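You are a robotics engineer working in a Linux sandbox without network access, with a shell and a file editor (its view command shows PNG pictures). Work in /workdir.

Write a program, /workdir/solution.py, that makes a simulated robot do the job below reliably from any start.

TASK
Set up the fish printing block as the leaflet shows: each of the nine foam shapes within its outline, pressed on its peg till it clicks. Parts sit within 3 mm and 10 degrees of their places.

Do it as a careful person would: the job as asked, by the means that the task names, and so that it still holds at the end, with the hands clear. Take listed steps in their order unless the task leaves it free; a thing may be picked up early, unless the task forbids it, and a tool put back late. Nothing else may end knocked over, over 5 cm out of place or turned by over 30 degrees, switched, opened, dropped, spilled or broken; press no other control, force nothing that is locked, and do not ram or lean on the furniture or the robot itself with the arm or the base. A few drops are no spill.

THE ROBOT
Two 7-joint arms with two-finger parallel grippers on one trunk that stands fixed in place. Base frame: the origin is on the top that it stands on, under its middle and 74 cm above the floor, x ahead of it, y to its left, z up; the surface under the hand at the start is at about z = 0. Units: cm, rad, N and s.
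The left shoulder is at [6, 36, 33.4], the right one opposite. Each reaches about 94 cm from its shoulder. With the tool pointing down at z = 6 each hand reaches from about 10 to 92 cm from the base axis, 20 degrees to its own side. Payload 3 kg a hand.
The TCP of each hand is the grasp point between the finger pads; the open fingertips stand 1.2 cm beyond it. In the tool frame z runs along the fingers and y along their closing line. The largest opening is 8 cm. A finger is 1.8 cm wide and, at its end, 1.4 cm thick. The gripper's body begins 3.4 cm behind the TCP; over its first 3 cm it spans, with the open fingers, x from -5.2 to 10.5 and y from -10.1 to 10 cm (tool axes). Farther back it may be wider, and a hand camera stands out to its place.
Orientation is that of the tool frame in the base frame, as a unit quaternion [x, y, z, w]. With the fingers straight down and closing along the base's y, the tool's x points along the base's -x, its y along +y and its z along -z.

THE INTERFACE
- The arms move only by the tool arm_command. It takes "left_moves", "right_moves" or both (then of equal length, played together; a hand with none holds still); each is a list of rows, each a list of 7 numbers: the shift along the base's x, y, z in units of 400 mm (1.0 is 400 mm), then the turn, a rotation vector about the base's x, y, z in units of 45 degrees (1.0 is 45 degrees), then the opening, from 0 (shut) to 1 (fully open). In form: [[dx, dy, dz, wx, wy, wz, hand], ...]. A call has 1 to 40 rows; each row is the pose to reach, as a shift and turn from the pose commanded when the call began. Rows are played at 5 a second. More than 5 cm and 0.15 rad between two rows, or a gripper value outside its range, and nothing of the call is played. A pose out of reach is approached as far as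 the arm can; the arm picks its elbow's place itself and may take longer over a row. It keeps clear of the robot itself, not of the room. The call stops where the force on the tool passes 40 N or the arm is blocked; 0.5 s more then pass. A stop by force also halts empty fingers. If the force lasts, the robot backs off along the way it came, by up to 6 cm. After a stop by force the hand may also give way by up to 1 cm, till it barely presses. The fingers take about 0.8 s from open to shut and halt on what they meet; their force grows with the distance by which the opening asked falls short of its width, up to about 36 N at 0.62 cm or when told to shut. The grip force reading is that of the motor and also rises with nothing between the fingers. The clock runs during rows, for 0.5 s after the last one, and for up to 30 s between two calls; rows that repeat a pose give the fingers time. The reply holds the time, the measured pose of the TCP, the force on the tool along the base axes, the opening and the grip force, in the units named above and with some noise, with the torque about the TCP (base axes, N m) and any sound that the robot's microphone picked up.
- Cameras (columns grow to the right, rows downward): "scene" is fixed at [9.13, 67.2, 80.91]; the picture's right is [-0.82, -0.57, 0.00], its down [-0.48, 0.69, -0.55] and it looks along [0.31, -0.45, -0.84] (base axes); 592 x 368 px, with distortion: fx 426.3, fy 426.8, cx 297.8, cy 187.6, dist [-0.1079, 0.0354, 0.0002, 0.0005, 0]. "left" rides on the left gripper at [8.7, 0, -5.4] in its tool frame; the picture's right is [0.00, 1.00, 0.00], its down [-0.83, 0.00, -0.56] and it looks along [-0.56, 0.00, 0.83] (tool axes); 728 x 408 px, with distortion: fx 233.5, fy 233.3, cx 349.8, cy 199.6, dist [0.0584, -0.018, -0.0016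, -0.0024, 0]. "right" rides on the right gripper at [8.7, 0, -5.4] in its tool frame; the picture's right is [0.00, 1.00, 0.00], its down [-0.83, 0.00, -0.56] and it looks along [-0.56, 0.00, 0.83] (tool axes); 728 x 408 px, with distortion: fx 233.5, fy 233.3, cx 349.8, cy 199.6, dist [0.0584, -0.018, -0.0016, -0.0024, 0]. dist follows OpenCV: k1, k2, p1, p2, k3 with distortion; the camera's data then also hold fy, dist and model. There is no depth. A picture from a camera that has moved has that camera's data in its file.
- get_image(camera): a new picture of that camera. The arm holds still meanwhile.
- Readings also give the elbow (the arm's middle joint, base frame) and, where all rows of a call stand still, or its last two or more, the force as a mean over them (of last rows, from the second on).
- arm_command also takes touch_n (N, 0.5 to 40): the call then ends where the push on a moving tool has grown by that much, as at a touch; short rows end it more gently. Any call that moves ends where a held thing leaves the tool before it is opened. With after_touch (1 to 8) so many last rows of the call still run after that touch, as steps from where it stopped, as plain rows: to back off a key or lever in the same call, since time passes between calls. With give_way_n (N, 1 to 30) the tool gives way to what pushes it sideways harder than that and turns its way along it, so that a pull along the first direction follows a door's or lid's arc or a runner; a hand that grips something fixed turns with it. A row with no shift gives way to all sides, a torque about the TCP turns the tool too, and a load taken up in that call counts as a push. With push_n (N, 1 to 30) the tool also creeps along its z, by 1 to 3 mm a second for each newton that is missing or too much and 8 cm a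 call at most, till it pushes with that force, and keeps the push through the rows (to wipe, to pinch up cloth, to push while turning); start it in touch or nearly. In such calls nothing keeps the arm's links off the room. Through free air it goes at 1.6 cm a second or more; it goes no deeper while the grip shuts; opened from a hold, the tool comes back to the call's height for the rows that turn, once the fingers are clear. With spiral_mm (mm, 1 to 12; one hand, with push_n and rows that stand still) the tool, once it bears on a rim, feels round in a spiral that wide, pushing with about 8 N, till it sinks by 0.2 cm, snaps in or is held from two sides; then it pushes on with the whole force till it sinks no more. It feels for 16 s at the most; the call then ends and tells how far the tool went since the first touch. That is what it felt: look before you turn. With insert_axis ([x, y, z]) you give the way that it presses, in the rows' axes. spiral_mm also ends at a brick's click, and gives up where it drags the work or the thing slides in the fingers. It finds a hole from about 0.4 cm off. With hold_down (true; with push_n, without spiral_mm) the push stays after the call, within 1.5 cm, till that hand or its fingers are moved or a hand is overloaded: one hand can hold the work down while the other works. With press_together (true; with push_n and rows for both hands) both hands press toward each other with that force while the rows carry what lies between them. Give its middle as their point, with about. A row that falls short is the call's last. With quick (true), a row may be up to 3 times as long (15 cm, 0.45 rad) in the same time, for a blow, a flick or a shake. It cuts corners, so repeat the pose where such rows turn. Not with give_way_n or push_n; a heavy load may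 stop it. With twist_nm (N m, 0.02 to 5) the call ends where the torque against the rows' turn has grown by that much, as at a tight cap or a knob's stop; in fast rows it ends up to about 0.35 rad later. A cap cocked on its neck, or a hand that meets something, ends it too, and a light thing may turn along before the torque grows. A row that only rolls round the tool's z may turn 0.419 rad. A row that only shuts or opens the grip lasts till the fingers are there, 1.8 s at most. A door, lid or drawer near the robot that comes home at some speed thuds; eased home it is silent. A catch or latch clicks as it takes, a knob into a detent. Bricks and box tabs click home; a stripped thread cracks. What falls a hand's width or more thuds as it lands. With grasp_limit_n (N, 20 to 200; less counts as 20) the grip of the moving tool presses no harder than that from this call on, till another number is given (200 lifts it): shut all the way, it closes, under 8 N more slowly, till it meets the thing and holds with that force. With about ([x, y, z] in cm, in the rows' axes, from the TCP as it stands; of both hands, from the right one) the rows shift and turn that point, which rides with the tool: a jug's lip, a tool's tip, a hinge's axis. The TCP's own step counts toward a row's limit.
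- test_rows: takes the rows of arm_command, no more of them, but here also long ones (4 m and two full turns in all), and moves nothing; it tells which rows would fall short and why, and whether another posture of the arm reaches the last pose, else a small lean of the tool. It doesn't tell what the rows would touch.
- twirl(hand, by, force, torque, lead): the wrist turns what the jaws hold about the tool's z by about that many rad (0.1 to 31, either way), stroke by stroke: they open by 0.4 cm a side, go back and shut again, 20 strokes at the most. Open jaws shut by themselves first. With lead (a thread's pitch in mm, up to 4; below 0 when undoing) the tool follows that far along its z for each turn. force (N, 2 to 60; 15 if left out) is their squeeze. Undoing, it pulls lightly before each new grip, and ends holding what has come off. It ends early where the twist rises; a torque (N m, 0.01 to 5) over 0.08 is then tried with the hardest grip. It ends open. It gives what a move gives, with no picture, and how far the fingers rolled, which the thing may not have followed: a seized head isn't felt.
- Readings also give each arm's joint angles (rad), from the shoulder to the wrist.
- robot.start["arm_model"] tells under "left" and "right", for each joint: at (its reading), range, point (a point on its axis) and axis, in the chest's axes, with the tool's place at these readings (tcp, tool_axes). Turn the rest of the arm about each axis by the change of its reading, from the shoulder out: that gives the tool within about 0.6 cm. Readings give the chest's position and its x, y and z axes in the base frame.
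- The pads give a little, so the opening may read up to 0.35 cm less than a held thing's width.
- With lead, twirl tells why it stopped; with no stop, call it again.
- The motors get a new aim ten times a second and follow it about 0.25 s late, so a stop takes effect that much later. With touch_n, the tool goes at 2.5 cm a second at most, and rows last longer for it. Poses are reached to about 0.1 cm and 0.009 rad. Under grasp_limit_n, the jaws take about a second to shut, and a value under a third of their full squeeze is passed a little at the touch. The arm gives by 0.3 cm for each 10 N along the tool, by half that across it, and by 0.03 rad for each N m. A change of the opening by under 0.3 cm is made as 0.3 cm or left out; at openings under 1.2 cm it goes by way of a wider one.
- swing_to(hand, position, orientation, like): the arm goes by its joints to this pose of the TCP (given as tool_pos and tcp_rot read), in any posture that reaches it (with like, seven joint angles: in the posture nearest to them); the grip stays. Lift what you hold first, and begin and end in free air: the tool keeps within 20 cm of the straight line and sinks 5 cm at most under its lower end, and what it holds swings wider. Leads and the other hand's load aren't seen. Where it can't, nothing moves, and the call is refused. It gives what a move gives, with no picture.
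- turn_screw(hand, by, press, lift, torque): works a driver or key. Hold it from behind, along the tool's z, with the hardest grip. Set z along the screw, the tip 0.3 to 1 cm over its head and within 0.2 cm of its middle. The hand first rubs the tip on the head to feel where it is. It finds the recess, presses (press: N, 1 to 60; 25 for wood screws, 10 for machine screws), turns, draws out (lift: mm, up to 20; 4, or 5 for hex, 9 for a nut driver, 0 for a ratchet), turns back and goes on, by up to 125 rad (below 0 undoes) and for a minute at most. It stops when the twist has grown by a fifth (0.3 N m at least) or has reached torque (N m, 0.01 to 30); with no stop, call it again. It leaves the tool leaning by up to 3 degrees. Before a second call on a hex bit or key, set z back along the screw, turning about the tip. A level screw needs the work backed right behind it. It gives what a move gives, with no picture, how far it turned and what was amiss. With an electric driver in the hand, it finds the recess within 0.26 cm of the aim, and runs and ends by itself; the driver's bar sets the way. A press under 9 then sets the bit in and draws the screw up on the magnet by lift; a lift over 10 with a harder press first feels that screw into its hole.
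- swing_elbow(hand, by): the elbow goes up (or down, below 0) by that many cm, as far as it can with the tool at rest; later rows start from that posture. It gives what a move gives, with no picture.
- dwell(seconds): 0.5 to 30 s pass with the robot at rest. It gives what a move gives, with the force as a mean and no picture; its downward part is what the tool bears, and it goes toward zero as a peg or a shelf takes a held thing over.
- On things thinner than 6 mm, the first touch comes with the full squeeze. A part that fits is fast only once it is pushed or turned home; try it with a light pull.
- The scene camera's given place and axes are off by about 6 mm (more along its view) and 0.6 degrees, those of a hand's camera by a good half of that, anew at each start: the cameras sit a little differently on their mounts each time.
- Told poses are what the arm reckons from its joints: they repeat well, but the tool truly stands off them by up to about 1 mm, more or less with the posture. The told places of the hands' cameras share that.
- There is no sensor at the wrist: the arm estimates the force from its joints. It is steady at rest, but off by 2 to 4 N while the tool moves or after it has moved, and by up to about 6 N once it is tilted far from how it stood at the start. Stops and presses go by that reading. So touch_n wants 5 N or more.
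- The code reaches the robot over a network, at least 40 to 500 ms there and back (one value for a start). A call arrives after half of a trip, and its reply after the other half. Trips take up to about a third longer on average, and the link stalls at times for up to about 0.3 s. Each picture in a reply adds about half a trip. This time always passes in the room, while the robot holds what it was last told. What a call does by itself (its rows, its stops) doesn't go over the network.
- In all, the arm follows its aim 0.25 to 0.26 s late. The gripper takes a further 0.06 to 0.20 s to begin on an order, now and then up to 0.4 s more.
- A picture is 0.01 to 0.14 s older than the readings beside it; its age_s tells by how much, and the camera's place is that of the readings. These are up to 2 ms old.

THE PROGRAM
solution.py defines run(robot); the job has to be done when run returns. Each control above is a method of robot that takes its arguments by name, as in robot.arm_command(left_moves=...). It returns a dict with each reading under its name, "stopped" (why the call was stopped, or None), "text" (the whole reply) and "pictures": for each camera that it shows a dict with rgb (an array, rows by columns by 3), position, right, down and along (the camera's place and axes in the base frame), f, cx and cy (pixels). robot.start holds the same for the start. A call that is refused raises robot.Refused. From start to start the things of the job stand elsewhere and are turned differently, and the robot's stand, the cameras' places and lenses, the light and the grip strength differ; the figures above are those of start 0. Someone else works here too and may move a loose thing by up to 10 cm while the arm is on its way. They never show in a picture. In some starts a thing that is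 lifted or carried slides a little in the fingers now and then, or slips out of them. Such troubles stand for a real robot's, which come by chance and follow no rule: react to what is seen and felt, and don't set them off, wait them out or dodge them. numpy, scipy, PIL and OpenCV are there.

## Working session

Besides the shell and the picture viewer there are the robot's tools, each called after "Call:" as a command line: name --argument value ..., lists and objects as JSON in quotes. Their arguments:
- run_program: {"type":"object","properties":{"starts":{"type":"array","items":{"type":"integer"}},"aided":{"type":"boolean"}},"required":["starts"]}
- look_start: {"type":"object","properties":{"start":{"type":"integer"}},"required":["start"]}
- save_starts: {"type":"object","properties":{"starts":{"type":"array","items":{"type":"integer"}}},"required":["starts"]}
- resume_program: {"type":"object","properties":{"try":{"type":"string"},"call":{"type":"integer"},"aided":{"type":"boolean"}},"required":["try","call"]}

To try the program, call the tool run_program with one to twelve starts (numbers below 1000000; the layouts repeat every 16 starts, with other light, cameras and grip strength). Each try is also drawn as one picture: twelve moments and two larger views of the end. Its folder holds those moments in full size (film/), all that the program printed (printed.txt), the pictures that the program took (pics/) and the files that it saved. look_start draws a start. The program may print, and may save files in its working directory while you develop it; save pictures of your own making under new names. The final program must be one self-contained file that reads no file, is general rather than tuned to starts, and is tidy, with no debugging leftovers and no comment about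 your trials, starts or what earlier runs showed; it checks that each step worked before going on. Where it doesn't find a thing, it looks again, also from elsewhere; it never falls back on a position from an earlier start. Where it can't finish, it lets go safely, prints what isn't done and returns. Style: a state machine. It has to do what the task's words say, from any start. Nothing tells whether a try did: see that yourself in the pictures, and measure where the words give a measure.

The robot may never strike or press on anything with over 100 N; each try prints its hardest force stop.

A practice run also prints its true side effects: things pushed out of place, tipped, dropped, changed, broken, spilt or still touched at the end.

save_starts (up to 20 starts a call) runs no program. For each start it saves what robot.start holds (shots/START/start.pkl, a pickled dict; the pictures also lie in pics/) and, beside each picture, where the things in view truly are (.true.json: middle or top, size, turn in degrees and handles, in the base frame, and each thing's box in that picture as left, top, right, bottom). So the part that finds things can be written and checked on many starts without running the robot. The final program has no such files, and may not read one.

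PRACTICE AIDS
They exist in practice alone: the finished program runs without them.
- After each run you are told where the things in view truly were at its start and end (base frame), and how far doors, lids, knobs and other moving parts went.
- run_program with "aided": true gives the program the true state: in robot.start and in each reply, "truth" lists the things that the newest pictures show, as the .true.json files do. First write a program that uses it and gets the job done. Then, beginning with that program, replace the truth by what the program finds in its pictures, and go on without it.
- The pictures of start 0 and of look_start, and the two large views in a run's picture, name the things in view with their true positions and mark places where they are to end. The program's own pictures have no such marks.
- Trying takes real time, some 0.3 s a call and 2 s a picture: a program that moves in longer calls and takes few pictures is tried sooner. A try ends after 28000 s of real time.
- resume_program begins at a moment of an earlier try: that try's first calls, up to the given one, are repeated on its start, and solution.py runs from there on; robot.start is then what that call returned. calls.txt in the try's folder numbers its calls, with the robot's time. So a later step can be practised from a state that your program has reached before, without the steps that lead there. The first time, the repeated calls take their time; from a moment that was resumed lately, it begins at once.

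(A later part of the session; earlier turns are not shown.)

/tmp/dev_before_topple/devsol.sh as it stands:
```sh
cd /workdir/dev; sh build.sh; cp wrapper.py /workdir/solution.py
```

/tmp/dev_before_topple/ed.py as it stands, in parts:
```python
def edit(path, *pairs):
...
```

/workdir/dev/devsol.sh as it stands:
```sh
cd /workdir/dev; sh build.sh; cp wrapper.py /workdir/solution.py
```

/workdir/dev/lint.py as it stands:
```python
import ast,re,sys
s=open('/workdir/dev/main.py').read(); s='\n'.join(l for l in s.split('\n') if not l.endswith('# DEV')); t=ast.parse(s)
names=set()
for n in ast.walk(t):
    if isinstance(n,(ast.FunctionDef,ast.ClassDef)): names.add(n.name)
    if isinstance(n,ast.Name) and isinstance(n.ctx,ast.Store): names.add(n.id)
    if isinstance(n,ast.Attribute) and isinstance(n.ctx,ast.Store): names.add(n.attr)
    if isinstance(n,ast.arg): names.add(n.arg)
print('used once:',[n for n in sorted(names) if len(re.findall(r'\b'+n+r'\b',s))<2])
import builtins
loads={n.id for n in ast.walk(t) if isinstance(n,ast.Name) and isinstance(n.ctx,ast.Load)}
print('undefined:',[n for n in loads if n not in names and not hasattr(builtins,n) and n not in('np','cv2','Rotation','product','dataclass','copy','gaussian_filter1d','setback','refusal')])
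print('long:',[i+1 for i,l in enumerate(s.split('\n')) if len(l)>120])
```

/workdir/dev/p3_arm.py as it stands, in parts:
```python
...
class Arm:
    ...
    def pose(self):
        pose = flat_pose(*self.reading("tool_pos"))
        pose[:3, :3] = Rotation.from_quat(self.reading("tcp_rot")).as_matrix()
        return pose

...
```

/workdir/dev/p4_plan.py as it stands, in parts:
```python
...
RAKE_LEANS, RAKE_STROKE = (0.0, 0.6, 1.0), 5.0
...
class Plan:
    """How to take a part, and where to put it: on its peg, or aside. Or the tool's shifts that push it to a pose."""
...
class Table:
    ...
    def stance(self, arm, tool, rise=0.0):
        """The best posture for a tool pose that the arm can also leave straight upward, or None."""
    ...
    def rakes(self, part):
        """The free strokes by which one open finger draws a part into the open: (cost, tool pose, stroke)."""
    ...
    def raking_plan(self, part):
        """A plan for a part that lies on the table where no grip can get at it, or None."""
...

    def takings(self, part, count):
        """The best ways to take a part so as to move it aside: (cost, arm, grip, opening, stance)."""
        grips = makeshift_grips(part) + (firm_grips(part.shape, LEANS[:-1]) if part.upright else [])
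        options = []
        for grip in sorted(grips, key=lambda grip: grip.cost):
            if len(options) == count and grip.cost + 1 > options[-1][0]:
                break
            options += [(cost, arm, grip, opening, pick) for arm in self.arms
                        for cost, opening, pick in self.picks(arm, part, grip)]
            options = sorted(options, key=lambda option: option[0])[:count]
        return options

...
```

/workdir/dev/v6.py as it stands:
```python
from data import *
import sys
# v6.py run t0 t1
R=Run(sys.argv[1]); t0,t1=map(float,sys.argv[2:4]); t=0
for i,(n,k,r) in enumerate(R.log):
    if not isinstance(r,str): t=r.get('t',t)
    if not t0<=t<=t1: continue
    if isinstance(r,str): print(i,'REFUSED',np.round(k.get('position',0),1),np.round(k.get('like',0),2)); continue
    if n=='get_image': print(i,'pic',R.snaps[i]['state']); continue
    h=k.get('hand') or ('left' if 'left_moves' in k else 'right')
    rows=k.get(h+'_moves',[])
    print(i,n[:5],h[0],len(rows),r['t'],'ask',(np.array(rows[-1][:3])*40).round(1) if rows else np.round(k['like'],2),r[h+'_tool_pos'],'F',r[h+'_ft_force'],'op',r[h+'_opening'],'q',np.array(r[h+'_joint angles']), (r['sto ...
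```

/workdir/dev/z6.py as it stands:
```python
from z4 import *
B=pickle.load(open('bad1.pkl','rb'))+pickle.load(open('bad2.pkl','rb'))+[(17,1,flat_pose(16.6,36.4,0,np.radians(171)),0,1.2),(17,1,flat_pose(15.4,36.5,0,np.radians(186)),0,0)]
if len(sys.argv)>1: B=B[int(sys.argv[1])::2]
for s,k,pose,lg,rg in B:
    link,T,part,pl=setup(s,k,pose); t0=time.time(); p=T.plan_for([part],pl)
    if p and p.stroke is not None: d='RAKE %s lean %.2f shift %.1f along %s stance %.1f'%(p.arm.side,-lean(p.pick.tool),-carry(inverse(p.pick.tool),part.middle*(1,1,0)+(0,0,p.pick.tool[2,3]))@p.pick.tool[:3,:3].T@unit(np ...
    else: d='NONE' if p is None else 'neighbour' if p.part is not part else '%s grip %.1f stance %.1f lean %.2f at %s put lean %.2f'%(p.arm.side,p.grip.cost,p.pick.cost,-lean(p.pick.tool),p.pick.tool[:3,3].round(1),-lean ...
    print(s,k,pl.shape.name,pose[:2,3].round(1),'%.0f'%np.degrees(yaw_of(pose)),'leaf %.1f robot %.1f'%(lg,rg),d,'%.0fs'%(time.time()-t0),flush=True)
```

```bash
cd /workdir/dev; python v6.py 036_start209 337 362 | cut -c1-260; cat z2.py; ls ../runs/036_start209/pics | tr '\n' ' ' | cut -c1-900
```

```text
122 swing r 0 337.7 ask [0.32 0.19 0.56 2.4  0.41 1.01 0.59] [27.37, -0.02, 14.22] F [-2.5, -0.6, 1.1] op 7.98 q [0.33 0.19 0.55 2.4  0.41 1.01 0.59]   []
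123 pic locate
124 swing r 0 347.1 ask [0.74 0.67 0.3  1.66 0.63 1.29 0.77] [28.42, 21.85, 15.98] F [-2.4, 1.1, -0.6] op 7.98 q [0.73 0.67 0.31 1.66 0.62 1.29 0.78]   []
125 swing r 0 349.3 ask [1.16 1.16 0.05 0.92 0.85 1.57 0.96] [17.87, 35.8, 11.73] F [-1.2, 0.7, 0.5] op 7.98 q [1.14 1.16 0.08 0.92 0.82 1.57 0.96]   []
126 pic approach
127 arm_c r 5 351.6 ask [ 0.   0.1 -7. ] [17.94, 35.84, 4.79] F [-1.7, 1.0, 1.8] op 7.98 q [1.14 1.35 0.1  0.76 0.81 1.55 0.95]   []
128 arm_c r 4 353.6 ask [-0.  0. -3.] [17.99, 35.99, 1.89] F [-3.2, 0.4, 5.8] op 7.98 q [1.15 1.46 0.1  0.61 0.79 1.57 0.96]   []
129 arm_c r 10 356.4 ask [ 0. -5. -0.] [17.89, 30.88, 1.89] F [-3.1, 6.3, 4.5] op 7.98 q [1.13 1.16 0.06 1.16 0.84 1.42 0.76]   []
130 arm_c r 5 358.2 ask [ 0.  0. 10.] [17.86, 30.79, 11.72] F [-1.4, 1.2, 0.3] op 7.98 q [1.11 0.95 0.07 1.29 0.83 1.48 0.83]   []
131 arm_c r 2 359.4 ask [0. 0. 0.] [17.86, 30.82, 11.75] F [-0.9, 0.9, 0.8] op 7.98 q [1.11 0.95 0.07 1.29 0.84 1.48 0.83]   []
132 pic push
import sys, glob, json, cv2, numpy as np
# z2.py start:t0:t1 ...  -> pics/a.png, one row of the pictures taken between t0 and t1
rows=[]
for spec in sys.argv[1:]:
    s,t0,t1=spec.split(':'); d=glob.glob(f'/workdir/runs/{s}')[0]
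    times=[float(l.split()[1]) for l in open(d+'/calls.txt') if 'get_image' in l]
    files=sorted(f for f in glob.glob(d+'/pics/*.png') if '/000_' not in f)
    assert len(times)==len(files),(len(times),len(files))
    row=[]
    for t,f in zip(times,files):
        if float(t0)<=t<=float(t1):
            j=json.load(open(f[:-3]+'json'))
            print(s,t,f.split('/')[-1],np.round(j['position'],1))
            im=cv2.resize(cv2.imread(f),(520,292)); cv2.putText(im,f'{s[-3:]} {t}s',(5,20),0,0.6,(0,255,255),2); row.append(im)
    row=(row+[np.zeros((292,520,3),np.uint8)]*3)[:3]
    rows.append(np.hstack(row))
cv2.imwrite('/workdir/pics/a.png',np.vstack(rows))
091_right.json 091_right.png 098_right.json 098_right.png 100_right.json 100_right.png 104_left.json 104_left.png 106_left.json 106_left.png 109_left.json 109_left.png 111_left.json 111_left.png 113_left.json 113_left.png 116_left.json 116_left.png 121_right.json 121_right.png 123_right.json 123_right.png 125_right.json 125_right.png 128_right.json 128_right.png 139_left.json 139_left.png 143_left.json 143_left.png 146_left.json 146_left.png 155_left.json 155_left.png 158_left.json 158_left.png 162_left.json 162_left.png 174_right.json 174_right.png 177_right.json 177_right.png 180_right.json 180_right.png 191_left.json 191_left.png 193_left.json 193_left.png 197_left.json 197_left.png 206_left.json 206_left.png 209_left.json 209_left.png 212_left.json 212_left.png 218_right.json 218_right.png 220_right.json 220_right.png 226_right.json 226_right.png 229_right.json 229_right.png 232_righ
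```

```bash
cd /workdir/dev; nproc; cat z4.py; (timeout 550 python z6.py 0 > a.txt 2>&1 &) ; timeout 550 python z6.py 1 > b.txt 2>&1; sleep 5; cat a.txt b.txt
```

```text
2
from t8 import *
# parts moved by 4-10 cm; only those that end near the robot or the leaflet are planned
def true_robot_gap(poly):
    pts=edge_samples(poly,0.2,0)[0]
    g=[np.linalg.norm(pts,axis=1).min()-5.0]
    for y in (36,-36):
        foot=np.vstack([circle(6,y,7.2),rectangle(-9.4,1,y-9.4,y+9.4)]); foot=foot[hull_of(foot)]
        g.append(polygon_distance(foot,pts).min())
    return min(g)
def cases(seed,N):
    rng=np.random.default_rng(seed); out=[]; W={}
    for trial in range(N):
        s=16+trial%16; k=int(rng.integers(9)); pl=PLACES[k]
        if s not in W: W[s]=world(s)[1]
        T=copy(W[s]); T.loose=list(T.loose); T.covered=[]
        for q in PLACES[:k]:
            T.loose.remove(next(p for p in T.loose if p.shape is q.shape)); T.covered.append(q)
        part=next(p for p in T.loose if p.shape is pl.shape); P=part.pose; obs=T.obstacles(but=part)
        for _ in range(1000):
            d=rng.uniform(4,10); t=rng.uniform(0,6.283); pose=flat_pose(d*np.cos(t),d*np.sin(t))@P@flat_pose(yaw=rng.normal(0,.15))
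            poly=prism_of(carry(pose,pl.shape.corners))[0]
            lg,rg=T.leaflet_distance(at_height(poly,0)).min(),true_robot_gap(poly)
            if min(polygon_gap(poly,o) for o,_ in obs)>0.3 and lg>0.3 and rg>0.3: break
        if lg<4 or rg<7: out.append((s,k,pose,lg,rg))
    return out
def setup(s,k,pose):
    link,T=world(s); pl=PLACES[k]
    for q in PLACES[:k]:
        T.loose.remove(next(p for p in T.loose if p.shape is q.shape)); T.covered.append(q)
    part=next(p for p in T.loose if p.shape is pl.shape); part.pose=pose
    return link,T,part,pl
if __name__=='__main__':
    N=int(sys.argv[2]); C=cases(int(sys.argv[1]),N); print(len(C),'near of',N,flush=True); bad=[]
    for s,k,pose,lg,rg in C:
        link,T,part,pl=setup(s,k,pose); t0=time.time(); p=T.plan_for([part],pl)
        if p is None or p.part is not part:
            bad.append((s,k,pose,lg,rg)); print(s,pl.shape.name,pose[:2,3].round(1),'leaf %.1f robot %.1f'%(lg,rg),'NONE' if p is None else 'neighbour','%.0fs'%(time.time()-t0),flush=True)
    print('bad',len(bad),'of',N); pickle.dump(bad,open(f'bad{sys.argv[1]}.pkl','wb'))
17 1 tail [15.1 31.8] 151 leaf 29.4 robot 0.7 NONE 6s
26 5 small fin [ 6.5 -2.8] -42 leaf 40.0 robot 0.8 NONE 5s
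24 0 head [ 55.3 -22.2] 3 leaf 0.6 robot 41.5 left grip 3.7 stance 0.8 lean -0.35 at [ 55.3 -22.2   2.5] put lean -0.35 5s
26 5 small fin [ 6.2 -4.1] -50 leaf 40.3 robot 1.0 NONE 6s
23 8 bubble [ 66.9 -15.6] 49 leaf 1.8 robot 55.6 RAKE right lean 1.00 shift -0.4 along [-4.3 -2.5 -0. ] stance 1.7 6s
26 5 small fin [8.  0.2] -31 leaf 38.7 robot 1.7 NONE 5s
17 1 tail [15.9 32.7] 157 leaf 28.6 robot 1.2 RAKE left lean 1.00 shift -1.6 along [ 1.3 -4.8 -0. ] stance 5.5 5s
20 7 bubble [ 15.2 -32. ] -99 leaf 35.7 robot 1.5 RAKE right lean 1.00 shift -0.8 along [ 3.5 -3.5 -0. ] stance 5.5 5s
29 0 head [ 51.8 -21.3] 87 leaf 1.0 robot 39.4 right grip 8.7 stance 1.7 lean 0.90 at [ 51.2 -22.    1.8] put lean 0.90 6s
26 5 small fin [ 6.1 -4.8] -52 leaf 40.4 robot 1.3 NONE 6s
22 3 red stripe [50.  -1.1] 88 leaf 0.6 robot 42.2 left grip 2.1 stance 0.8 lean 0.00 at [50.  -1.1  2.2] put lean 0.00 3s
23 3 red stripe [ 9.4 -4.9] 34 leaf 38.8 robot 2.6 NONE 6s
20 7 bubble [ 15.6 -34.4] -74 leaf 35.2 robot 1.3 RAKE right lean 1.00 shift -1.2 along [ 3.5 -3.5 -0. ] stance 1.1 6s
26 6 large fin [ 13.4 -29.4] 106 leaf 33.6 robot 1.0 RAKE right lean 1.00 shift -1.6 along [ 3.5 -3.5 -0. ] stance 7.5 5s
26 5 small fin [8.5 0.2] -46 leaf 38.1 robot 2.1 NONE 6s
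20 7 bubble [ 14.8 -41. ] -102 leaf 35.9 robot 1.6 RAKE right lean 1.00 shift -0.4 along [ 0. -5. -0.] stance 4.8 5s
17 1 tail [16.1 33.5] -179 leaf 28.5 robot 0.8 RAKE left lean 1.00 shift -1.2 along [ 0. -5. -0.] stance 7.3 5s
17 1 tail [16.6 36.4] 171 leaf 0.0 robot 1.2 RAKE left lean 1.00 shift -1.2 along [ 2.5 -4.3 -0. ] stance 7.0 6s
```

```bash
cd /workdir/dev; diff old/p3_arm.py p3_arm.py; diff old/p4_plan.py p4_plan.py | grep -v '^> *$' | cut -c1-170; diff old/p5_job.py p5_job.py | cut -c1-170
```

```text
21a22
> # The three spots before it are those that the robot itself keeps away from the arms' feet.
25c26,27
<                          (5.5, 0, -12.0, 3.2), (-5.0, 0, -12.0, 3.0), (0, 0, -1.5, 3.6)])
---
>                          (5.5, 0, -12.0, 3.2), (-5.0, 0, -12.0, 3.0),
>                          (0, 0, 0, 0), (*CAMERA_IN_TOOL, 0), (-4.6, 0, -5.3, 0), (0, 0, -1.5, 3.6)])
27c29,32
< UPPER_ARM, LOWER_ARM, WRIST_AND_HAND = slice(0, 9), slice(9, None), slice(17, None)
---
> UPPER_ARM, LOWER_ARM, WRIST_AND_HAND, GUARDED = slice(0, 9), slice(9, None), slice(17, None), slice(-4, -1)
> FINGERTIPS_RADIUS = 2.0
> GUARD_HEIGHT, GUARD_RADIUS = 10.0, 11.25
> FOOT = np.array([(-15.5, -9.6), (1, -9.6), (5.5, -5.3), (7.4, -1.8), (7.4, 1.8), (5.5, 5.3), (1, 9.6), (-15.5, 9.6)])
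16a17
> RAKE_LEANS, RAKE_STROKE = (0.0, 0.6, 1.0), 5.0
62c63
<     """How to take a part, and where to put it: on its peg, or aside. With nowhere to put it, it is toppled."""
---
>     """How to take a part, and where to put it: on its peg, or aside. Or the tool's shifts that push it to a pose."""
69a71,72
>     stroke: np.ndarray = None
>     outcome: np.ndarray = None
147,148c150,151
<     lean = np.arctan2(tool[2, 0], -tool[2, 2])
<     flat = flat_pose(*tool[:2, 3], yaw=np.arctan2(-tool[0, 1], tool[1, 1]))
---
>     lean = abs(np.arctan2(tool[2, 0], -tool[2, 2]))
>     flat = flat_pose(*tool[:2, 3], yaw=np.arctan2(-tool[0, 1], tool[1, 1]) + np.pi * (tool[2, 0] > 0))
154c157,159
<             half = FINGER_WIDTH / 2 + 0.1 * max(height - 1.7, 0) + max(height, 1.0) * abs(np.tan(lean))
---
>             half = FINGER_WIDTH / 2 + 0.1 * max(height - 1.7, 0)
>             ahead = half * np.cos(lean) + FINGER_REACH * np.sin(lean)
>             behind = half + max(height, 1.0) * np.tan(lean)
157c162
<                 room = min(room, polygon_gap(footprint(flat, rectangle(-half, half, near, far)), polygon))
---
>                 room = min(room, polygon_gap(footprint(flat, rectangle(-behind, ahead, near, far)), polygon))
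199,202c204,208
<     def robot_distance(self, points):
<         """How far points on the table are from the feet of the stand and of the arms."""
<         feet = [(np.zeros(2), 6.0)] + [(arm.chain.shoulder[:2], 10.0) for arm in self.arms]
<         return np.min([np.linalg.norm(points[:, :2] - foot, axis=1) - radius for foot, radius in feet], axis=0)
---
>     def foot_prisms(self):
>         """The lowest bits of the tall things: the leaflet, the stand and the arms."""
>         leaflet = grown(rectangle(0, LEAFLET_DEPTH, -LEAFLET_WIDTH / 2, LEAFLET_WIDTH / 2), 0.4)
>         feet = [circle(0, 0, STAND_BALLS[0, 3])] + [FOOT + arm.chain.shoulder[:2] for arm in self.arms]
>         return [(polygon, self.level + 2.2) for polygon in [footprint(self.leaflet, leaflet)] + feet]
208,209c214,215
<         """Outlines and tops of the low things."""
<         things = self.loose_prisms(but) + [(footprint(self.block, BOARD), self.block[2, 3])]
---
>         """Outlines and tops of what may be in the fingers' way."""
>         things = self.foot_prisms() + self.loose_prisms(but) + [(footprint(self.block, BOARD), self.block[2, 3])]
267c273,274
<         moving, radii = balls[..., LOWER_ARM, :], RADII[LOWER_ARM]
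---
>         sizes = RADII if travelling else np.r_[RADII[:-1], FINGERTIPS_RADIUS]
>         moving, radii = balls[..., LOWER_ARM, :], sizes[LOWER_ARM]
269a277
>         feet = at_height([arm.chain.shoulder[:2], other.chain.shoulder[:2]], GUARD_HEIGHT)
271c279,280
<                 ball_gap(hand, RADII[WRIST_AND_HAND], upper_arm, RADII[UPPER_ARM]),
---
>                 ball_gap(hand, sizes[WRIST_AND_HAND], upper_arm, sizes[UPPER_ARM]),
>                 ball_gap(balls[..., GUARDED, :], sizes[GUARDED], feet, GUARD_RADIUS),
284c293
<             gaps.append(5 * heights[..., :-1].min(-1))
---
>             gaps.append(5 * heights[..., :GUARDED.start].min(-1))
375c384
<         """The cost of the best plan that pushes over a part standing on its side on the table, and that plan."""
---
>         """The cost of the best plan that tips a standing part over with shut fingers on its top, and that plan."""
389c398,399
<                 best = (stance.cost + half, Plan(arm, part, grip, 0.0, stance))
---
>                 stroke = arc - arc[0] - (0, 0, 0.36)
>                 best = (stance.cost + half, Plan(arm, part, grip, 0.0, stance, stroke=stroke, outcome=fallen))
391a402,434
>     def rakes(self, part):
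>         """The free strokes by which one open finger draws a part into the open: (cost, tool pose, stroke)."""
>         outline, _ = prism_of(carry(part.pose, part.shape.corners))
>         obstacles = self.obstacles(but=part)
>         for yaw, side in product(np.arange(24) * np.pi / 12, (1, -1)):
>             behind, along = flat_pose(yaw=yaw)[:3, :2].T * [[1], [side]]
>             gaps = [min(polygon_gap(outline + length * along[:2], polygon) for polygon, _ in obstacles)
>                     for length in np.linspace(0, RAKE_STROKE, 6)]
>             if min(gaps) < min(gaps[0], 0.5) - 0.1 or gaps[-1] < gaps[0] + 0.5:
>                 continue
>             offset = FULL_OPENING / 2 - 0.35 + ((outline - part.middle[:2]) @ along[:2]).min()
>             for lean, shift in product(RAKE_LEANS, (0.0, 0.4, 0.8, 1.2, 1.6)):
>                 x, y, _ = part.middle + offset * along + shift * behind
>                 tool = tool_pose((x, y, self.level + 0.3 + tip_depth(lean)), yaw, lean)
>                 halfway = flat_pose(*RAKE_STROKE / 2 * along) @ tool
>                 if finger_room(halfway, FULL_OPENING - RAKE_STROKE, FULL_OPENING + RAKE_STROKE, obstacles) > 0.15:
>                     yield 4 * shift ** 2 + lean - min(gaps[-1], 4.0), tool, RAKE_STROKE * along
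>     def raking_plan(self, part):
>         """A plan for a part that lies on the table where no grip can get at it, or None."""
>         best = (np.inf, None)
>         rakes = self.rakes(part) if abs(part.shape.lowest(part.pose) - self.level) < 0.3 else ()
>         for (cost, tool, stroke), arm in product(sorted(rakes, key=lambda rake: rake[0]), self.arms):
>             first = self.stance(arm, tool, PICK_HOVER) if cost < best[0] else None
>             end = arm.chain.follow(first.joints, flat_pose(*stroke) @ tool) if first else None
>             free = end is not None and self.clearance(arm, end, other_parked=True) > 0.3
>             if free and cost + first.cost / 3 < best[0]:
>                 grip = Grip(inverse(part.pose) @ tool, 0.0, 0.0, firm=False)
>                 plan = Plan(arm, part, grip, FULL_OPENING, first, stroke=np.linspace(0, stroke, 11)[1:],
>                             outcome=flat_pose(*stroke) @ part.pose)
>                 best = (cost + first.cost / 3, plan)
>         return best[1]
454a498,499
>         for part in parts:
>             plan = plan or self.raking_plan(part)
473,477c518,520
<                        for (polygon, _), share in product(self.loose_prisms(), (0.3, 0.6, 1.0)))
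<             border = at_height(edge_samples(rim + shift, 1.0, 0.0)[0], self.level)
<             if bare and self.leaflet_distance(border).min() > 1.0 and self.robot_distance(border).min() > 0:
<                 if trial.reaches(places):
<                     yield shift
---
>                        for (polygon, _), share in product(self.foot_prisms() + self.loose_prisms(), (0.3, 0.6, 1.0)))
>             if bare and trial.reaches(places):
>                 yield shift
411a412
>         tool = part.pose @ plan.grip.tool
414,415c415
<             return self.topple
<         tool = part.pose @ plan.grip.tool
---
>             return self.push if poses_agree(tool, plan.pick.tool, 0.2, 0.1) else self.choose
433,436c433,435
<     def topple(self):
<         """Tips the part over with shut fingers that press lightly on its top and follow its arc."""
<         arm, part = self.arm, self.plan.part
<         arc, fallen = tipping(part)
---
>     def push(self):
>         """Topples or rakes the part, and looks where it has gone."""
>         arm, plan = self.arm, self.plan
438,439c437,438
<         self.checked(arm.play([np.r_[spot - arc[0] - (0, 0, 0.36), 0, 0, 0] for spot in arc]))
<         part.pose = fallen
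---
>         self.checked(arm.play([np.r_[shift, 0, 0, 0] for shift in plan.stroke]))
>         plan.part.pose = plan.outcome
```

```bash
cd /workdir/dev && mkdir -p old2 && cp p3_arm.py p4_plan.py p5_job.py old2/ && cp old/p5_job.py p5_job.py && cat > e.py <<'EOF'
from ed import edit
edit('p4_plan.py',
('''RAKE_LEANS, RAKE_STROKE = (0.0, 0.6, 1.0), 5.0
''',''),
('''on its peg, or aside. Or the tool's shifts that push it to a pose."""''','''on its peg, or aside. With nowhere to put it, it is toppled."""'''),
('''    stroke: np.ndarray = None
    outcome: np.ndarray = None
''',''),
('''                stroke = arc - arc[0] - (0, 0, 0.36)
                best = (stance.cost + half, Plan(arm, part, grip, 0.0, stance, stroke=stroke, outcome=fallen))
''','''                best = (stance.cost + half, Plan(arm, part, grip, 0.0, stance))
'''),
(('    def rakes(self, part):','    def takings(self'),''),
('''        for part in parts:
            plan = plan or self.raking_plan(part)
''',''))
EOF
python e.py && sh final.sh && cd .. && python dev/lint.py; cd dev; diff old/p4_plan.py p4_plan.py | grep -c '^[<>]'; cat t8.py; cat x1.py; cat inject.py
```

```text
2067 /workdir/solution.py
used once: []
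undefined: []
long: []
42
from t4 import *
class R: pass
def world(s):
    st,pics,tr=load(s); r=R(); r.start=st; link=Link(r); arms=[Arm(link,h) for h in ('left','right')]; T=Table(arms)
    for a in arms: put(link,a,a.rest)
    L=[t for t in tr if 'leaflet' in t['name']][0]; T.leaflet=flat_pose(*L['centre'][:2],0,np.radians(L['yaw']+90))@flat_pose(-19.3/2)
    B=[t for t in tr if t['name']=='printing block'][0]; T.block=flat_pose(*B['centre'][:2],2.6,np.radians(B['yaw']))
    T.loose=[Part(NAMES[t['name']],shape_pose(t)) for t in tr if t['name'] in NAMES]
    return link,T
def put(link,a,q):
    P=a.chain.forward(q)[0]
    link.readings[a.side+'_joint angles']=q; link.readings[a.side+'_tool_pos']=P[:3,3]; link.readings[a.side+'_tcp_rot']=Rotation.from_matrix(P[:3,:3]).as_quat()
def lean(t): return np.arctan2(-t[2,0],-t[2,2])
if __name__=='__main__':
  for s in map(int,sys.argv[1:]) if sys.argv[1:] else range(16,32):
    link,T=world(s); t0=time.time(); print('---',s,T.block[:2,3].round(),len(T.loose))
    J=Job.__new__(Job); J.table=T; J.link=link; J.arms=T.arms
    for pl in PLACES:
      for k in range(3):
        parts=[p for p in T.loose if p.shape is pl.shape]
        t1=time.time(); p=T.plan_for(parts,pl); t1=time.time()-t1
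        if p is None: print('   NO PLAN',pl.shape.name,parts[0].pose[:2,3].round()); part=parts[0]; break
        a=p.arm; J.arm=a; part=p.part
        r1=T.route(a,p.pick.above); put(link,a,p.pick.joints)
        up=raised(p.pick.tool,CARRY_HEIGHT); q=a.chain.follow(p.pick.joints,up); put(link,a,q)
        T.loose.remove(part); rows=J.level_way(p.put.above,up[2,3]); r2=T.route(a,p.put.above); put(link,a,p.put.above); r3=T.route(a,a.rest); put(link,a,a.rest)
        c=p.pick.cost+p.put.cost+p.grip.cost
        if c>2 or p.aside or None in (r1,r2,r3) or rows is None or t1>2: print('  ',pl.shape.name,part.shape.name,part.pose[:2,3].round(),a.side,'aside' if p.aside else '','c %.1f %.1f %.1f'%(p.pick.cost,p.put.cost,p.grip.cost),'%.1fs'%t1,'lean %.1f %.1f'%(lean(p.pick.tool),lean(p.put.tool)),[r and len(r) for r in (r1,r2,r3)],'glide',None if rows is None else len(rows),p.put.tool[:2,3].round())
        if not p.aside: break
        part.pose=part.shape.settled(p.put.tool@inverse(p.grip.tool),0); T.loose.append(part)
      if part in T.loose: T.loose.remove(part)
      T.covered.append(pl)
    print('   %.1fs'%(time.time()-t0))
from t8 import *
rng=np.random.default_rng(int(sys.argv[1])); bad=0; N=int(sys.argv[2])
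for trial in range(N):
    s=16+trial%16; link,T=world(s); k=rng.integers(1,9); pl=PLACES[k]
    for q in PLACES[:k]:
        T.loose.remove(next(p for p in T.loose if p.shape is q.shape)); T.covered.append(q)
    part=next(p for p in T.loose if p.shape is pl.shape)
    obs=T.obstacles(but=part)[-9:]; ok=False
    for _ in range(20000):
        R=flat_pose(yaw=rng.normal(0,.4)) 
        if rng.uniform()<0.3:
            R=np.eye(4); R[:3,:3]=Rotation.random(random_state=rng.integers(1e6)).as_matrix()
        xy=np.array(pl.peg)+rng.normal(0,2.2,2)
        pose=pl.shape.settled(T.block@flat_pose(*xy,5)@R,2.6)
        poly=prism_of(carry(pose,pl.shape.corners))[0]
        if polygon_distance(BOARD,xy)<-0.5 and 0.0<min(polygon_gap(poly,o) for o,_ in obs)<0.4: ok=True; break
    if not ok: continue
    part.pose=pose; t0=time.time(); p=T.plan_for([part],pl); bad+=p is None
    d='NONE' if p is None else 'topple' if p.put is None else ('aside' if p.part is part else 'neighbour')+'(%.1f,%.1f,%.1f->%d) tip %.1f'%(p.grip.cost,lean(p.pick.tool),lean(p.put.tool),round(np.degrees(tilt_of(p.part.shape.settled(p.put.tool@inverse(p.grip.tool),0)))),p.pick.tool[2,3]-tip_depth(lean(p.pick.tool))-2.6) if p.aside else 'direct'
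    if p is None or len(sys.argv)>3: print(s,pl.shape.name,(xy-pl.peg).round(1),'yaw %.0f'%np.degrees(yaw_of(inverse(T.block)@pose)),round(np.degrees(tilt_of(pose))),d,'%.0fs'%(time.time()-t0),flush=True)
print('bad',bad,'of',N)
import numpy as np, json, os, time
import main as m
def install(robot):
    path='/workdir/dev/scenario.json'
    if not os.path.exists(path): return
    kinds=json.load(open(path)); job=robot.job
    seed=int(np.asarray(robot.start['pictures']['left']['rgb'],np.int64).sum()%100000); rng=np.random.default_rng(seed)
    when={int(k):str(rng.choice(kinds['kinds'])) for k in rng.choice(kinds.get('places',list(range(9))),kinds['n'],replace=False)}
    def drop(kind):
        a=job.arm; a.set_opening(8.0); a.play(np.zeros((3,6))); a.set_opening(0.0)
        print('INJECT',kind,job.place.shape.name,a.pose[:3,3].round())
        raise m.Setback('injected drop')
    def hook(name,kw):
        if not job.to_do or not all(a.calibrated for a in job.arms): return
        k=m.PLACES.index(job.place); kind=when.get(k); st=job.state_name; a=job.arm; T=job.table
        if kind=='block' and st=='align':
            del when[k]
            a.move(m.flat_pose(*rng.uniform(-3.5,3.5,2),rng.uniform(0,2))@a.pose); drop(kind)
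        if kind=='peg' and st=='align':
            del when[k]
            a.move(m.flat_pose(*rng.uniform(-.8,.8,2),0)@a.pose); drop(kind)
        if kind in('side','flip','high') and st=='carry' and job.held is not None and a.pose[2,3]>4.5:
            del when[k]
            for _ in range(3000):
                spot=(rng.uniform(20,50),rng.uniform(-40,40),rng.uniform(12,17) if kind!='high' else rng.uniform(15,30))
                if kind!='high' and min(m.polygon_distance(p,np.array(spot)) for p,_ in T.obstacles())<3: continue
                lean={'side':1.4,'flip':1.95,'high':rng.uniform(0,.7)}[kind]*rng.choice([-1,1])
                s=T.stance(a,m.tool_pose(spot,rng.uniform(-3.2,3.2),lean))
                if s and s.cost<4 and T.clearance(a,s.joints,travelling=True)>1: break
            else: return
            a.rise(m.SWING_HEIGHT-a.pose[2,3]); job.travel(s.joints)
            a.set_opening(8.0); a.play(np.zeros((3,6))); a.set_opening(0.0)
            print('INJECT',kind,job.place.shape.name,a.pose[:3,3].round())
            a.rise(12); job.travel(a.rest); raise m.Setback('injected drop')
    robot.hook=hook
    choose=job.choose
    shove=[kinds.get('shove')]
    def choose2():
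        if shove[0] and job.to_do:
            shove[0]=False; T=job.table
            def shifts(places):
                rim=m.footprint(T.block,m.BOARD); trial=m.copy(T)
                for _ in range(400):
                    d=rng.uniform(3,9); t=rng.uniform(0,6.3); s=np.array([d*np.cos(t),d*np.sin(t)]); trial.block=m.flat_pose(*s)@T.block
                    border=m.at_height(m.edge_samples(rim+s,1.0,0.0)[0],0)
                    if T.robot_distance(border).min()>0 and T.leaflet_distance(border).min()>1 and all(m.polygon_gap(rim+k*s,p)>0.3 for p,_ in T.loose_prisms() for k in(.5,1)) and not trial.reaches(places): yield s
            T.helpful_shifts=shifts; job.pull=T.pulling_plan(job.to_do); del T.helpful_shifts
            if job.pull: print('INJECT shove',job.pull[2].round(1)); return job.pull_block
        if job.to_do and when.get(m.PLACES.index(job.place))=='belief':
            del when[m.PLACES.index(job.place)]; d=rng.uniform(2,10); t=rng.uniform(0,6.3)
            job.table.block=m.flat_pose(d*np.cos(t),d*np.sin(t))@job.table.block@m.flat_pose(yaw=rng.uniform(-.3,.3)); print('INJECT belief',job.place.shape.name,round(d,1))
        return choose()
    choose2.__name__='choose'; job.choose=choose2
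    def shifted(name,kind):
        state=getattr(job,name)
        def f():
            k=m.PLACES.index(job.place)
            if when.get(k)==kind:
                del when[k]; d=rng.uniform(1,8); t=rng.uniform(0,6.3); B=job.table.block
                N=m.flat_pose(d*np.cos(t),d*np.sin(t))@B@m.flat_pose(yaw=rng.uniform(-.1,.1))
                job.goal=N@m.inverse(B)@job.goal; job.table.block=N; print('INJECT',kind,job.place.shape.name,round(d,1))
            return state()
        f.__name__=name; setattr(job,name,f)
    shifted('lower','late'); shifted('press','later')
```

```bash
cd /workdir/dev; (timeout 560 python t8.py 16 17 18 19 20 21 22 23 > a.txt 2>&1 &) ; timeout 560 python t8.py 24 25 26 27 28 29 30 31 > b.txt 2>&1; sleep 20; cat a.txt b.txt | cut -c1-150
```

```text
--- 16 [26.  5.] 9
   tail tail [26. 45.] left aside c 0.0 0.0 2.9 3.7s lean -0.6 -0.6 [1, 1, 1] glide 14 [44. 15.]
   bubble bubble [ 28. -20.] left aside c 0.0 0.0 0.0 2.7s lean -0.0 -0.0 [1, 1, 1] glide 3 [ 35. -15.]
   9.8s
--- 17 [23.  0.] 9
   tail tail [18. 29.] right aside c 1.1 0.0 2.9 3.5s lean 0.3 0.3 [1, 2, 1] glide 17 [38. 15.]
   yellow stripe yellow stripe [46. 11.] right aside c 0.0 0.0 1.9 0.8s lean -0.0 -0.0 [1, 1, 1] glide 3 [38. 15.]
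   large fin large fin [ 27. -37.] left  c 1.1 1.1 0.0 0.1s lean -0.0 -0.0 [1, 2, 1] glide None [18.  0.]
   7.5s
--- 18 [38.  1.] 9
   green stripe green stripe [18.  0.] right  c 0.9 0.8 0.0 0.1s lean -0.0 -0.0 [1, 2, 1] glide None [38. -1.]
   bubble bubble [ 30. -26.] left  c 0.0 0.5 0.0 2.2s lean -0.0 -0.0 [1, 1, 1] glide 15 [40. 12.]
   3.9s
--- 19 [37.  1.] 9
   3.3s
--- 20 [26. -2.] 9
   tail tail [62. 23.] left  c 0.6 0.2 0.0 0.1s lean -0.0 -0.0 [1, 2, 1] glide None [22. -9.]
   red stripe red stripe [ 49. -41.] right aside c 0.6 0.8 0.5 1.0s lean -0.0 -0.0 [1, 1, 1] glide 6 [ 44. -24.]
   green stripe green stripe [17. 22.] right aside c 0.3 0.0 0.5 0.6s lean -0.0 -0.0 [1, 1, 1] glide 7 [38. 21.]
   bubble bubble [ 24. -36.] left  c 2.0 0.3 0.0 0.4s lean -0.0 -0.0 [1, 2, 1] glide None [35.  2.]
   4.0s
--- 21 [25. 10.] 9
   head head [ 49. -20.] left aside c 0.0 0.1 1.6 0.8s lean -0.0 -0.0 [1, 1, 1] glide 6 [41. -6.]
   bubble bubble [ 22. -17.] left aside c 0.0 0.2 0.0 2.4s lean -0.0 -0.0 [1, 1, 1] glide 4 [29. -9.]
   6.3s
--- 22 [31. -2.] 9
   tail tail [14. 26.] left aside c 0.3 0.0 4.1 4.1s lean -0.9 -0.9 [1, 1, 1] glide 9 [41. 27.]
   tail tail [39. 27.] right  c 0.0 0.9 0.0 0.1s lean -0.0 -0.0 [1, 1, 1] glide None [ 33. -11.]
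   red stripe red stripe [48. -5.] left aside c 0.1 0.0 0.5 0.7s lean -0.0 -0.0 [1, 1, 1] glide 8 [ 38. -24.]
   green stripe green stripe [47.  4.] right aside c 0.0 0.0 2.0 0.8s lean -0.0 -0.0 [1, 1, 1] glide 8 [44. 27.]
   bubble bubble [10. -9.] left  c 1.7 0.4 0.0 0.7s lean -0.0 -0.0 [1, 2, 1] glide 22 [36.  6.]
   9.2s
--- 23 [25.  2.] 9
   tail tail [21. 19.] right  c 0.0 5.6 0.5 2.0s lean -0.0 -0.0 [1, 2, 1] glide None [15.  1.]
   red stripe red stripe [ 11. -14.] left  c 2.1 0.7 0.0 0.1s lean -0.0 -0.0 [2, 2, 1] glide 8 [25.  2.]
   bubble bubble [ 60. -19.] right aside c 0.8 0.1 1.4 2.5s lean 0.3 0.3 [1, 2, 1] glide None [ 44. -18.]
   7.7s
--- 24 [34. -7.] 9
   head head [ 52. -29.] right  c 0.7 0.7 0.5 0.1s lean -0.0 -0.0 [1, 1, 1] glide None [35. -2.]
   red stripe red stripe [ 41. -40.] right aside c 0.0 0.1 1.2 0.9s lean -0.3 -0.3 [1, 1, 1] glide 4 [ 41. -30.]
   small fin small fin [16. -6.] left  c 0.9 0.1 0.0 0.1s lean -0.0 -0.0 [1, 2, 1] glide None [29. -7.]
   4.4s
--- 25 [ 26. -13.] 9
   bubble bubble [ 29. -38.] left  c 0.6 0.9 0.0 1.3s lean -0.0 -0.0 [1, 2, 1] glide None [16. -8.]
   bubble bubble [ 28. -46.] right aside c 0.4 0.0 1.4 3.1s lean 0.3 0.3 [1, 1, 1] glide 19 [35.  3.]
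   5.9s
--- 26 [34. -6.] 9
   head head [ 35. -31.] left  c 0.0 0.7 0.0 0.1s lean -0.0 -0.0 [1, 2, 1] glide None [28. -3.]
   red stripe red stripe [ 34. -47.] right aside c 0.3 0.0 1.2 0.8s lean -0.3 -0.3 [1, 2, 1] glide None [38. 12.]
   green stripe green stripe [33. 39.] right aside c 0.4 0.0 1.2 0.6s lean -0.3 -0.3 [1, 1, 1] glide 7 [38. 21.]
   small fin small fin [11. -7.] left aside c 1.2 0.1 1.9 2.1s lean 0.3 0.3 [1, 1, 1] glide 12 [35. 15.]
   bubble bubble [ 11. -20.] left  c 1.6 0.5 0.0 0.6s lean -0.0 -0.0 [1, 2, 1] glide 10 [30.  3.]
   7.0s
--- 27 [ 36. -15.] 9
   head head [ 51. -13.] left aside c 0.2 0.9 1.6 1.2s lean -0.0 -0.0 [1, 1, 1] glide None [38. 18.]
   tail tail [51. 27.] left  c 0.4 0.0 0.0 0.1s lean -0.0 -0.0 [1, 2, 1] glide None [ 36. -23.]
   red stripe red stripe [ 37. -44.] right aside c 0.0 0.0 1.2 0.9s lean -0.3 -0.3 [1, 2, 1] glide None [38. 21.]
   large fin large fin [ 50. -53.] right  c 0.4 0.5 0.0 0.1s lean -0.0 -0.0 [1, 1, 1] glide None [ 41. -15.]
   bubble bubble [ 35. -32.] left  c 0.0 0.1 0.0 2.1s lean -0.0 -0.0 [1, 1, 1] glide 10 [38. -4.]
   6.0s
--- 28 [30. -4.] 9
   3.2s
--- 29 [27.  4.] 9
   tail tail [52. 43.] left  c 0.4 0.4 0.0 0.1s lean -0.0 -0.0 [1, 1, 1] glide None [22. -3.]
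   red stripe red stripe [ 46. -12.] left aside c 0.5 0.0 2.6 1.1s lean -0.0 -0.0 [1, 1, 1] glide 4 [38. -9.]
   small fin small fin [38. 46.] left aside c 0.1 0.0 1.2 0.7s lean -0.3 -0.3 [1, 1, 1] glide 8 [38. 24.]
   bubble bubble [ 54. -33.] right  c 0.3 0.0 0.0 1.8s lean -0.0 -0.0 [1, 2, 1] glide None [36. 11.]
   5.4s
--- 30 [40. 10.] 9
   head head [ 45. -32.] left  c 0.2 0.1 0.0 0.1s lean -0.0 -0.0 [1, 2, 1] glide None [47. 10.]
   3.9s
--- 31 [22. -9.] 9
   yellow stripe yellow stripe [28. 16.] right aside c 0.0 0.0 0.0 0.8s lean -0.0 -0.0 [1, 1, 1] glide 6 [38. 12.]
   red stripe red stripe [ 34. -42.] left aside c 0.1 0.1 1.2 0.8s lean -0.3 -0.3 [1, 1, 1] glide 6 [ 41. -30.]
   large fin large fin [ 27. -35.] left  c 0.5 0.7 0.0 0.1s lean -0.0 -0.0 [1, 1, 1] glide None [18. -6.]
   4.2s
```

```bash
cd /workdir/dev; echo '{"kinds":["side","flip","block","high"],"n":2}' > scenario.json; sh devsol.sh; (timeout 500 python x1.py 5 40 > a.txt 2>&1 &); timeout 500 python z4.py 7 400 2>&1 | tail; sleep 30; cat a.txt
```

```text
68 near of 400
22 bubble [ 8.3 -2.1] leaf 39.1 robot 2.3 NONE 6s
31 large fin [ 17.2 -32.2] leaf 34.1 robot 2.0 NONE 5s
23 bubble [ 65.3 -15.7] leaf 1.6 robot 54.1 NONE 5s
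bad 3 of 400
bad 0 of 40
```

Call:
run_program --starts '[17,22,23,26]' --aided true

```text
start 17: the program ran to its end; ended at 724 s after 392 calls; force stops 0; side effects: none; picture: runs/037_start17/film.png
truly, at the start (base frame, cm): printing block middle [23.3, 0.0, 1.7], turned 94.0 degrees; fish head middle [40.9, -19.7, 0.9], turned 115.0 degrees; yellow stripe middle [46.1, 11.0, 0.9], turned 59.0 degrees; red stripe middle [37.4, -29.1, 0.9], turned -86.0 degrees; fish tail middle [18.1, 28.6, 0.9], turned 177.0 degrees; large fin middle [26.6, -36.9, 0.9], turned -93.0 degrees; small fin middle [16.5, 19.9, 0.9], turned -18.0 degrees; bubble middle [38.5, -1.8, 0.9], turned -135.0 degrees; bubble middle [36.4, -13.7, 0.9], turned -11.0 degrees; printing block leaflet middle [63.6, 0.1, 13.3], turned -84.0 degrees
truly, at the end (base frame, cm): printing block middle [23.3, 0.0, 1.7], turned 94.0 degrees; fish head middle [23.8, -6.7, 3.5], turned 94.0 degrees; yellow stripe middle [23.5, -3.1, 3.5], turned 94.0 degrees; red stripe middle [23.3, 0.0, 3.5], turned -86.0 degrees; green stripe middle [23.0, 3.6, 3.5], turned 94.0 degrees; fish tail middle [22.7, 8.1, 3.5], turned 94.0 degrees; large fin middle [18.6, 0.0, 3.5], turned -86.0 degrees; small fin middle [27.8, 0.7, 3.5], turned -87.0 degrees; bubble middle [18.1, -8.2, 3.5], turned -122.0 degrees; bubble middle [21.0, -11.2, 3.5], turned -36.0 degrees
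 384.6 s carry: stopped in row 3 (left hand): the held thing left the tool; the comma
INJECT high large fin [41. 37. 18.]
INJECT side bubble [26. 20. 13.]
 723.5 s All nine shapes are pressed home.

start 22: the program ran to its end; ended at 504 s after 334 calls; force stops 1, the hardest at 40 N; side effects: none; picture: runs/037_start22/film.png
truly, at the start (base frame, cm): printing block middle [31.3, -2.5, 1.7], turned -81.0 degrees; fish head middle [35.6, -21.2, 0.9], turned -1.0 degrees; yellow stripe middle [35.4, 16.6, 0.9], turned 60.0 degrees; red stripe middle [47.9, -5.0, 0.9], turned 93.0 degrees; green stripe middle [47.0, 3.8, 0.9], turned -138.0 degrees; fish tail middle [14.5, 26.5, 0.9], turned -103.0 degrees; large fin middle [25.0, -25.1, 0.9], turned -110.0 degrees; small fin middle [30.7, 27.0, 0.9], turned 130.0 degrees; bubble middle [9.8, -9.1, 0.9], turned -42.0 degrees; bubble middle [27.3, -34.2, 0.9], turned -5.0 degrees; printing block leaflet middle [62.8, -8.0, 13.3], turned -92.0 degrees
truly, at the end (base frame, cm): printing block middle [31.3, -2.5, 1.7], turned -81.0 degrees; fish head middle [30.2, 4.1, 3.5], turned -81.0 degrees; yellow stripe middle [30.8, 0.5, 3.5], turned -79.0 degrees; red stripe middle [31.3, -2.5, 3.5], turned 99.0 degrees; green stripe middle [31.9, -6.1, 3.5], turned -81.0 degrees; fish tail middle [32.6, -10.6, 3.5], turned -81.0 degrees; large fin middle [36.0, -2.1, 3.5], turned -81.0 degrees; small fin middle [26.8, -3.6, 3.5], turned 99.0 degrees; bubble middle [35.8, 6.1, 3.5], turned -4.0 degrees; bubble middle [32.6, 8.8, 3.5], turned 53.0 degrees
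INJECT side small fin [ 41. -39. 16.]
 503.6 s All nine shapes are pressed home.

start 23: the program ran to its end; ended at 680 s after 476 calls; force stops 0; side effects: none; picture: runs/037_start23/film.png
truly, at the start (base frame, cm): printing block middle [25.3, 2.1, 1.7], turned -174.0 degrees; fish head middle [48.5, -21.5, 0.9], turned -119.0 degrees; yellow stripe middle [26.4, 27.8, 0.9], turned 42.0 degrees; red stripe middle [11.1, -14.3, 0.9], turned 13.0 degrees; green stripe middle [40.6, 22.8, 0.9], turned -7.0 degrees; fish tail middle [21.1, 18.7, 0.9], turned 137.0 degrees; large fin middle [26.4, -17.6, 0.9], turned 174.0 degrees; small fin middle [36.2, 36.2, 0.9], turned 72.0 degrees; bubble middle [44.5, -8.9, 0.9], turned 172.0 degrees; bubble middle [60.3, -19.3, 0.9], turned 43.0 degrees; printing block leaflet middle [63.0, 8.2, 13.3], turned -79.0 degrees
truly, at the end (base frame, cm): printing block middle [25.3, 2.1, 1.7], turned -174.0 degrees; fish head middle [31.9, 2.7, 3.5], turned -175.0 degrees; yellow stripe middle [28.3, 2.4, 3.5], turned -174.0 degrees; red stripe middle [25.3, 2.1, 3.5], turned 6.0 degrees; green stripe middle [21.6, 1.7, 3.5], turned -174.0 degrees; fish tail middle [17.1, 1.3, 3.5], turned -174.0 degrees; large fin middle [25.3, -2.6, 3.5], turned -174.0 degrees; small fin middle [24.4, 6.6, 3.5], turned 5.0 degrees; bubble middle [36.5, 0.1, 3.5], turned 178.0 degrees; bubble middle [33.6, -2.9, 3.5], turned -120.0 degrees
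 191.4 s carry: stopped in row 3 (right hand): the held thing left the tool; the comm
INJECT side green stripe [ 22. -13. 13.]
INJECT side bubble [ 27. -28. 13.]
 679.6 s All nine shapes are pressed home.

start 26: the program ran to its end; ended at 647 s after 413 calls; force stops 1, the hardest at 40 N; side effects: none; picture: runs/037_start26/film.png
truly, at the start (base frame, cm): printing block middle [34.2, -5.9, 1.7], turned -26.0 degrees; fish head middle [35.2, -31.1, 0.9], turned 166.0 degrees; yellow stripe middle [18.7, 24.9, 0.9], turned -96.0 degrees; red stripe middle [33.7, -47.3, 0.9], turned -141.0 degrees; green stripe middle [33.0, 39.2, 0.9], turned -31.0 degrees; fish tail middle [37.3, 14.5, 0.9], turned 35.0 degrees; large fin middle [22.6, -27.1, 0.9], turned 98.0 degrees; bubble middle [40.9, -23.1, 0.9], turned -127.0 degrees; printing block leaflet middle [62.3, -1.8, 13.3], turned -89.0 degrees
truly, at the end (base frame, cm): printing block middle [34.2, -5.9, 1.7], turned -26.0 degrees; fish head middle [28.3, -3.0, 3.5], turned -27.0 degrees; yellow stripe middle [31.5, -4.6, 3.5], turned -27.0 degrees; red stripe middle [34.2, -5.9, 3.5], turned 154.0 degrees; green stripe middle [37.5, -7.5, 3.5], turned -26.0 degrees; fish tail middle [41.6, -9.5, 3.5], turned -27.0 degrees; large fin middle [36.7, -1.9, 3.5], turned 154.0 degrees; small fin middle [32.6, -10.2, 3.5], turned -26.0 degrees; bubble middle [25.7, 1.7, 3.5], turned -112.0 degrees; bubble middle [29.8, 2.7, 3.5], turned -1.0 degrees
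 68.3 s carry: stopped (left hand): the held thing left the tool; the commanded pose 
 REFUSED swing_to it found no way there; nothing moved
 REFUSED swing_to it found no way there; nothing moved
 REFUSED swing_to it found no way there; nothing moved
 154.8 s approach: no free way
 174.7 s grasp: the arm fell short
 351.0 s carry: stopped in row 3 (right hand): the held thing left the tool; the comm
INJECT side large fin [27. 15. 14.]
 647.3 s All nine shapes are pressed home.
```

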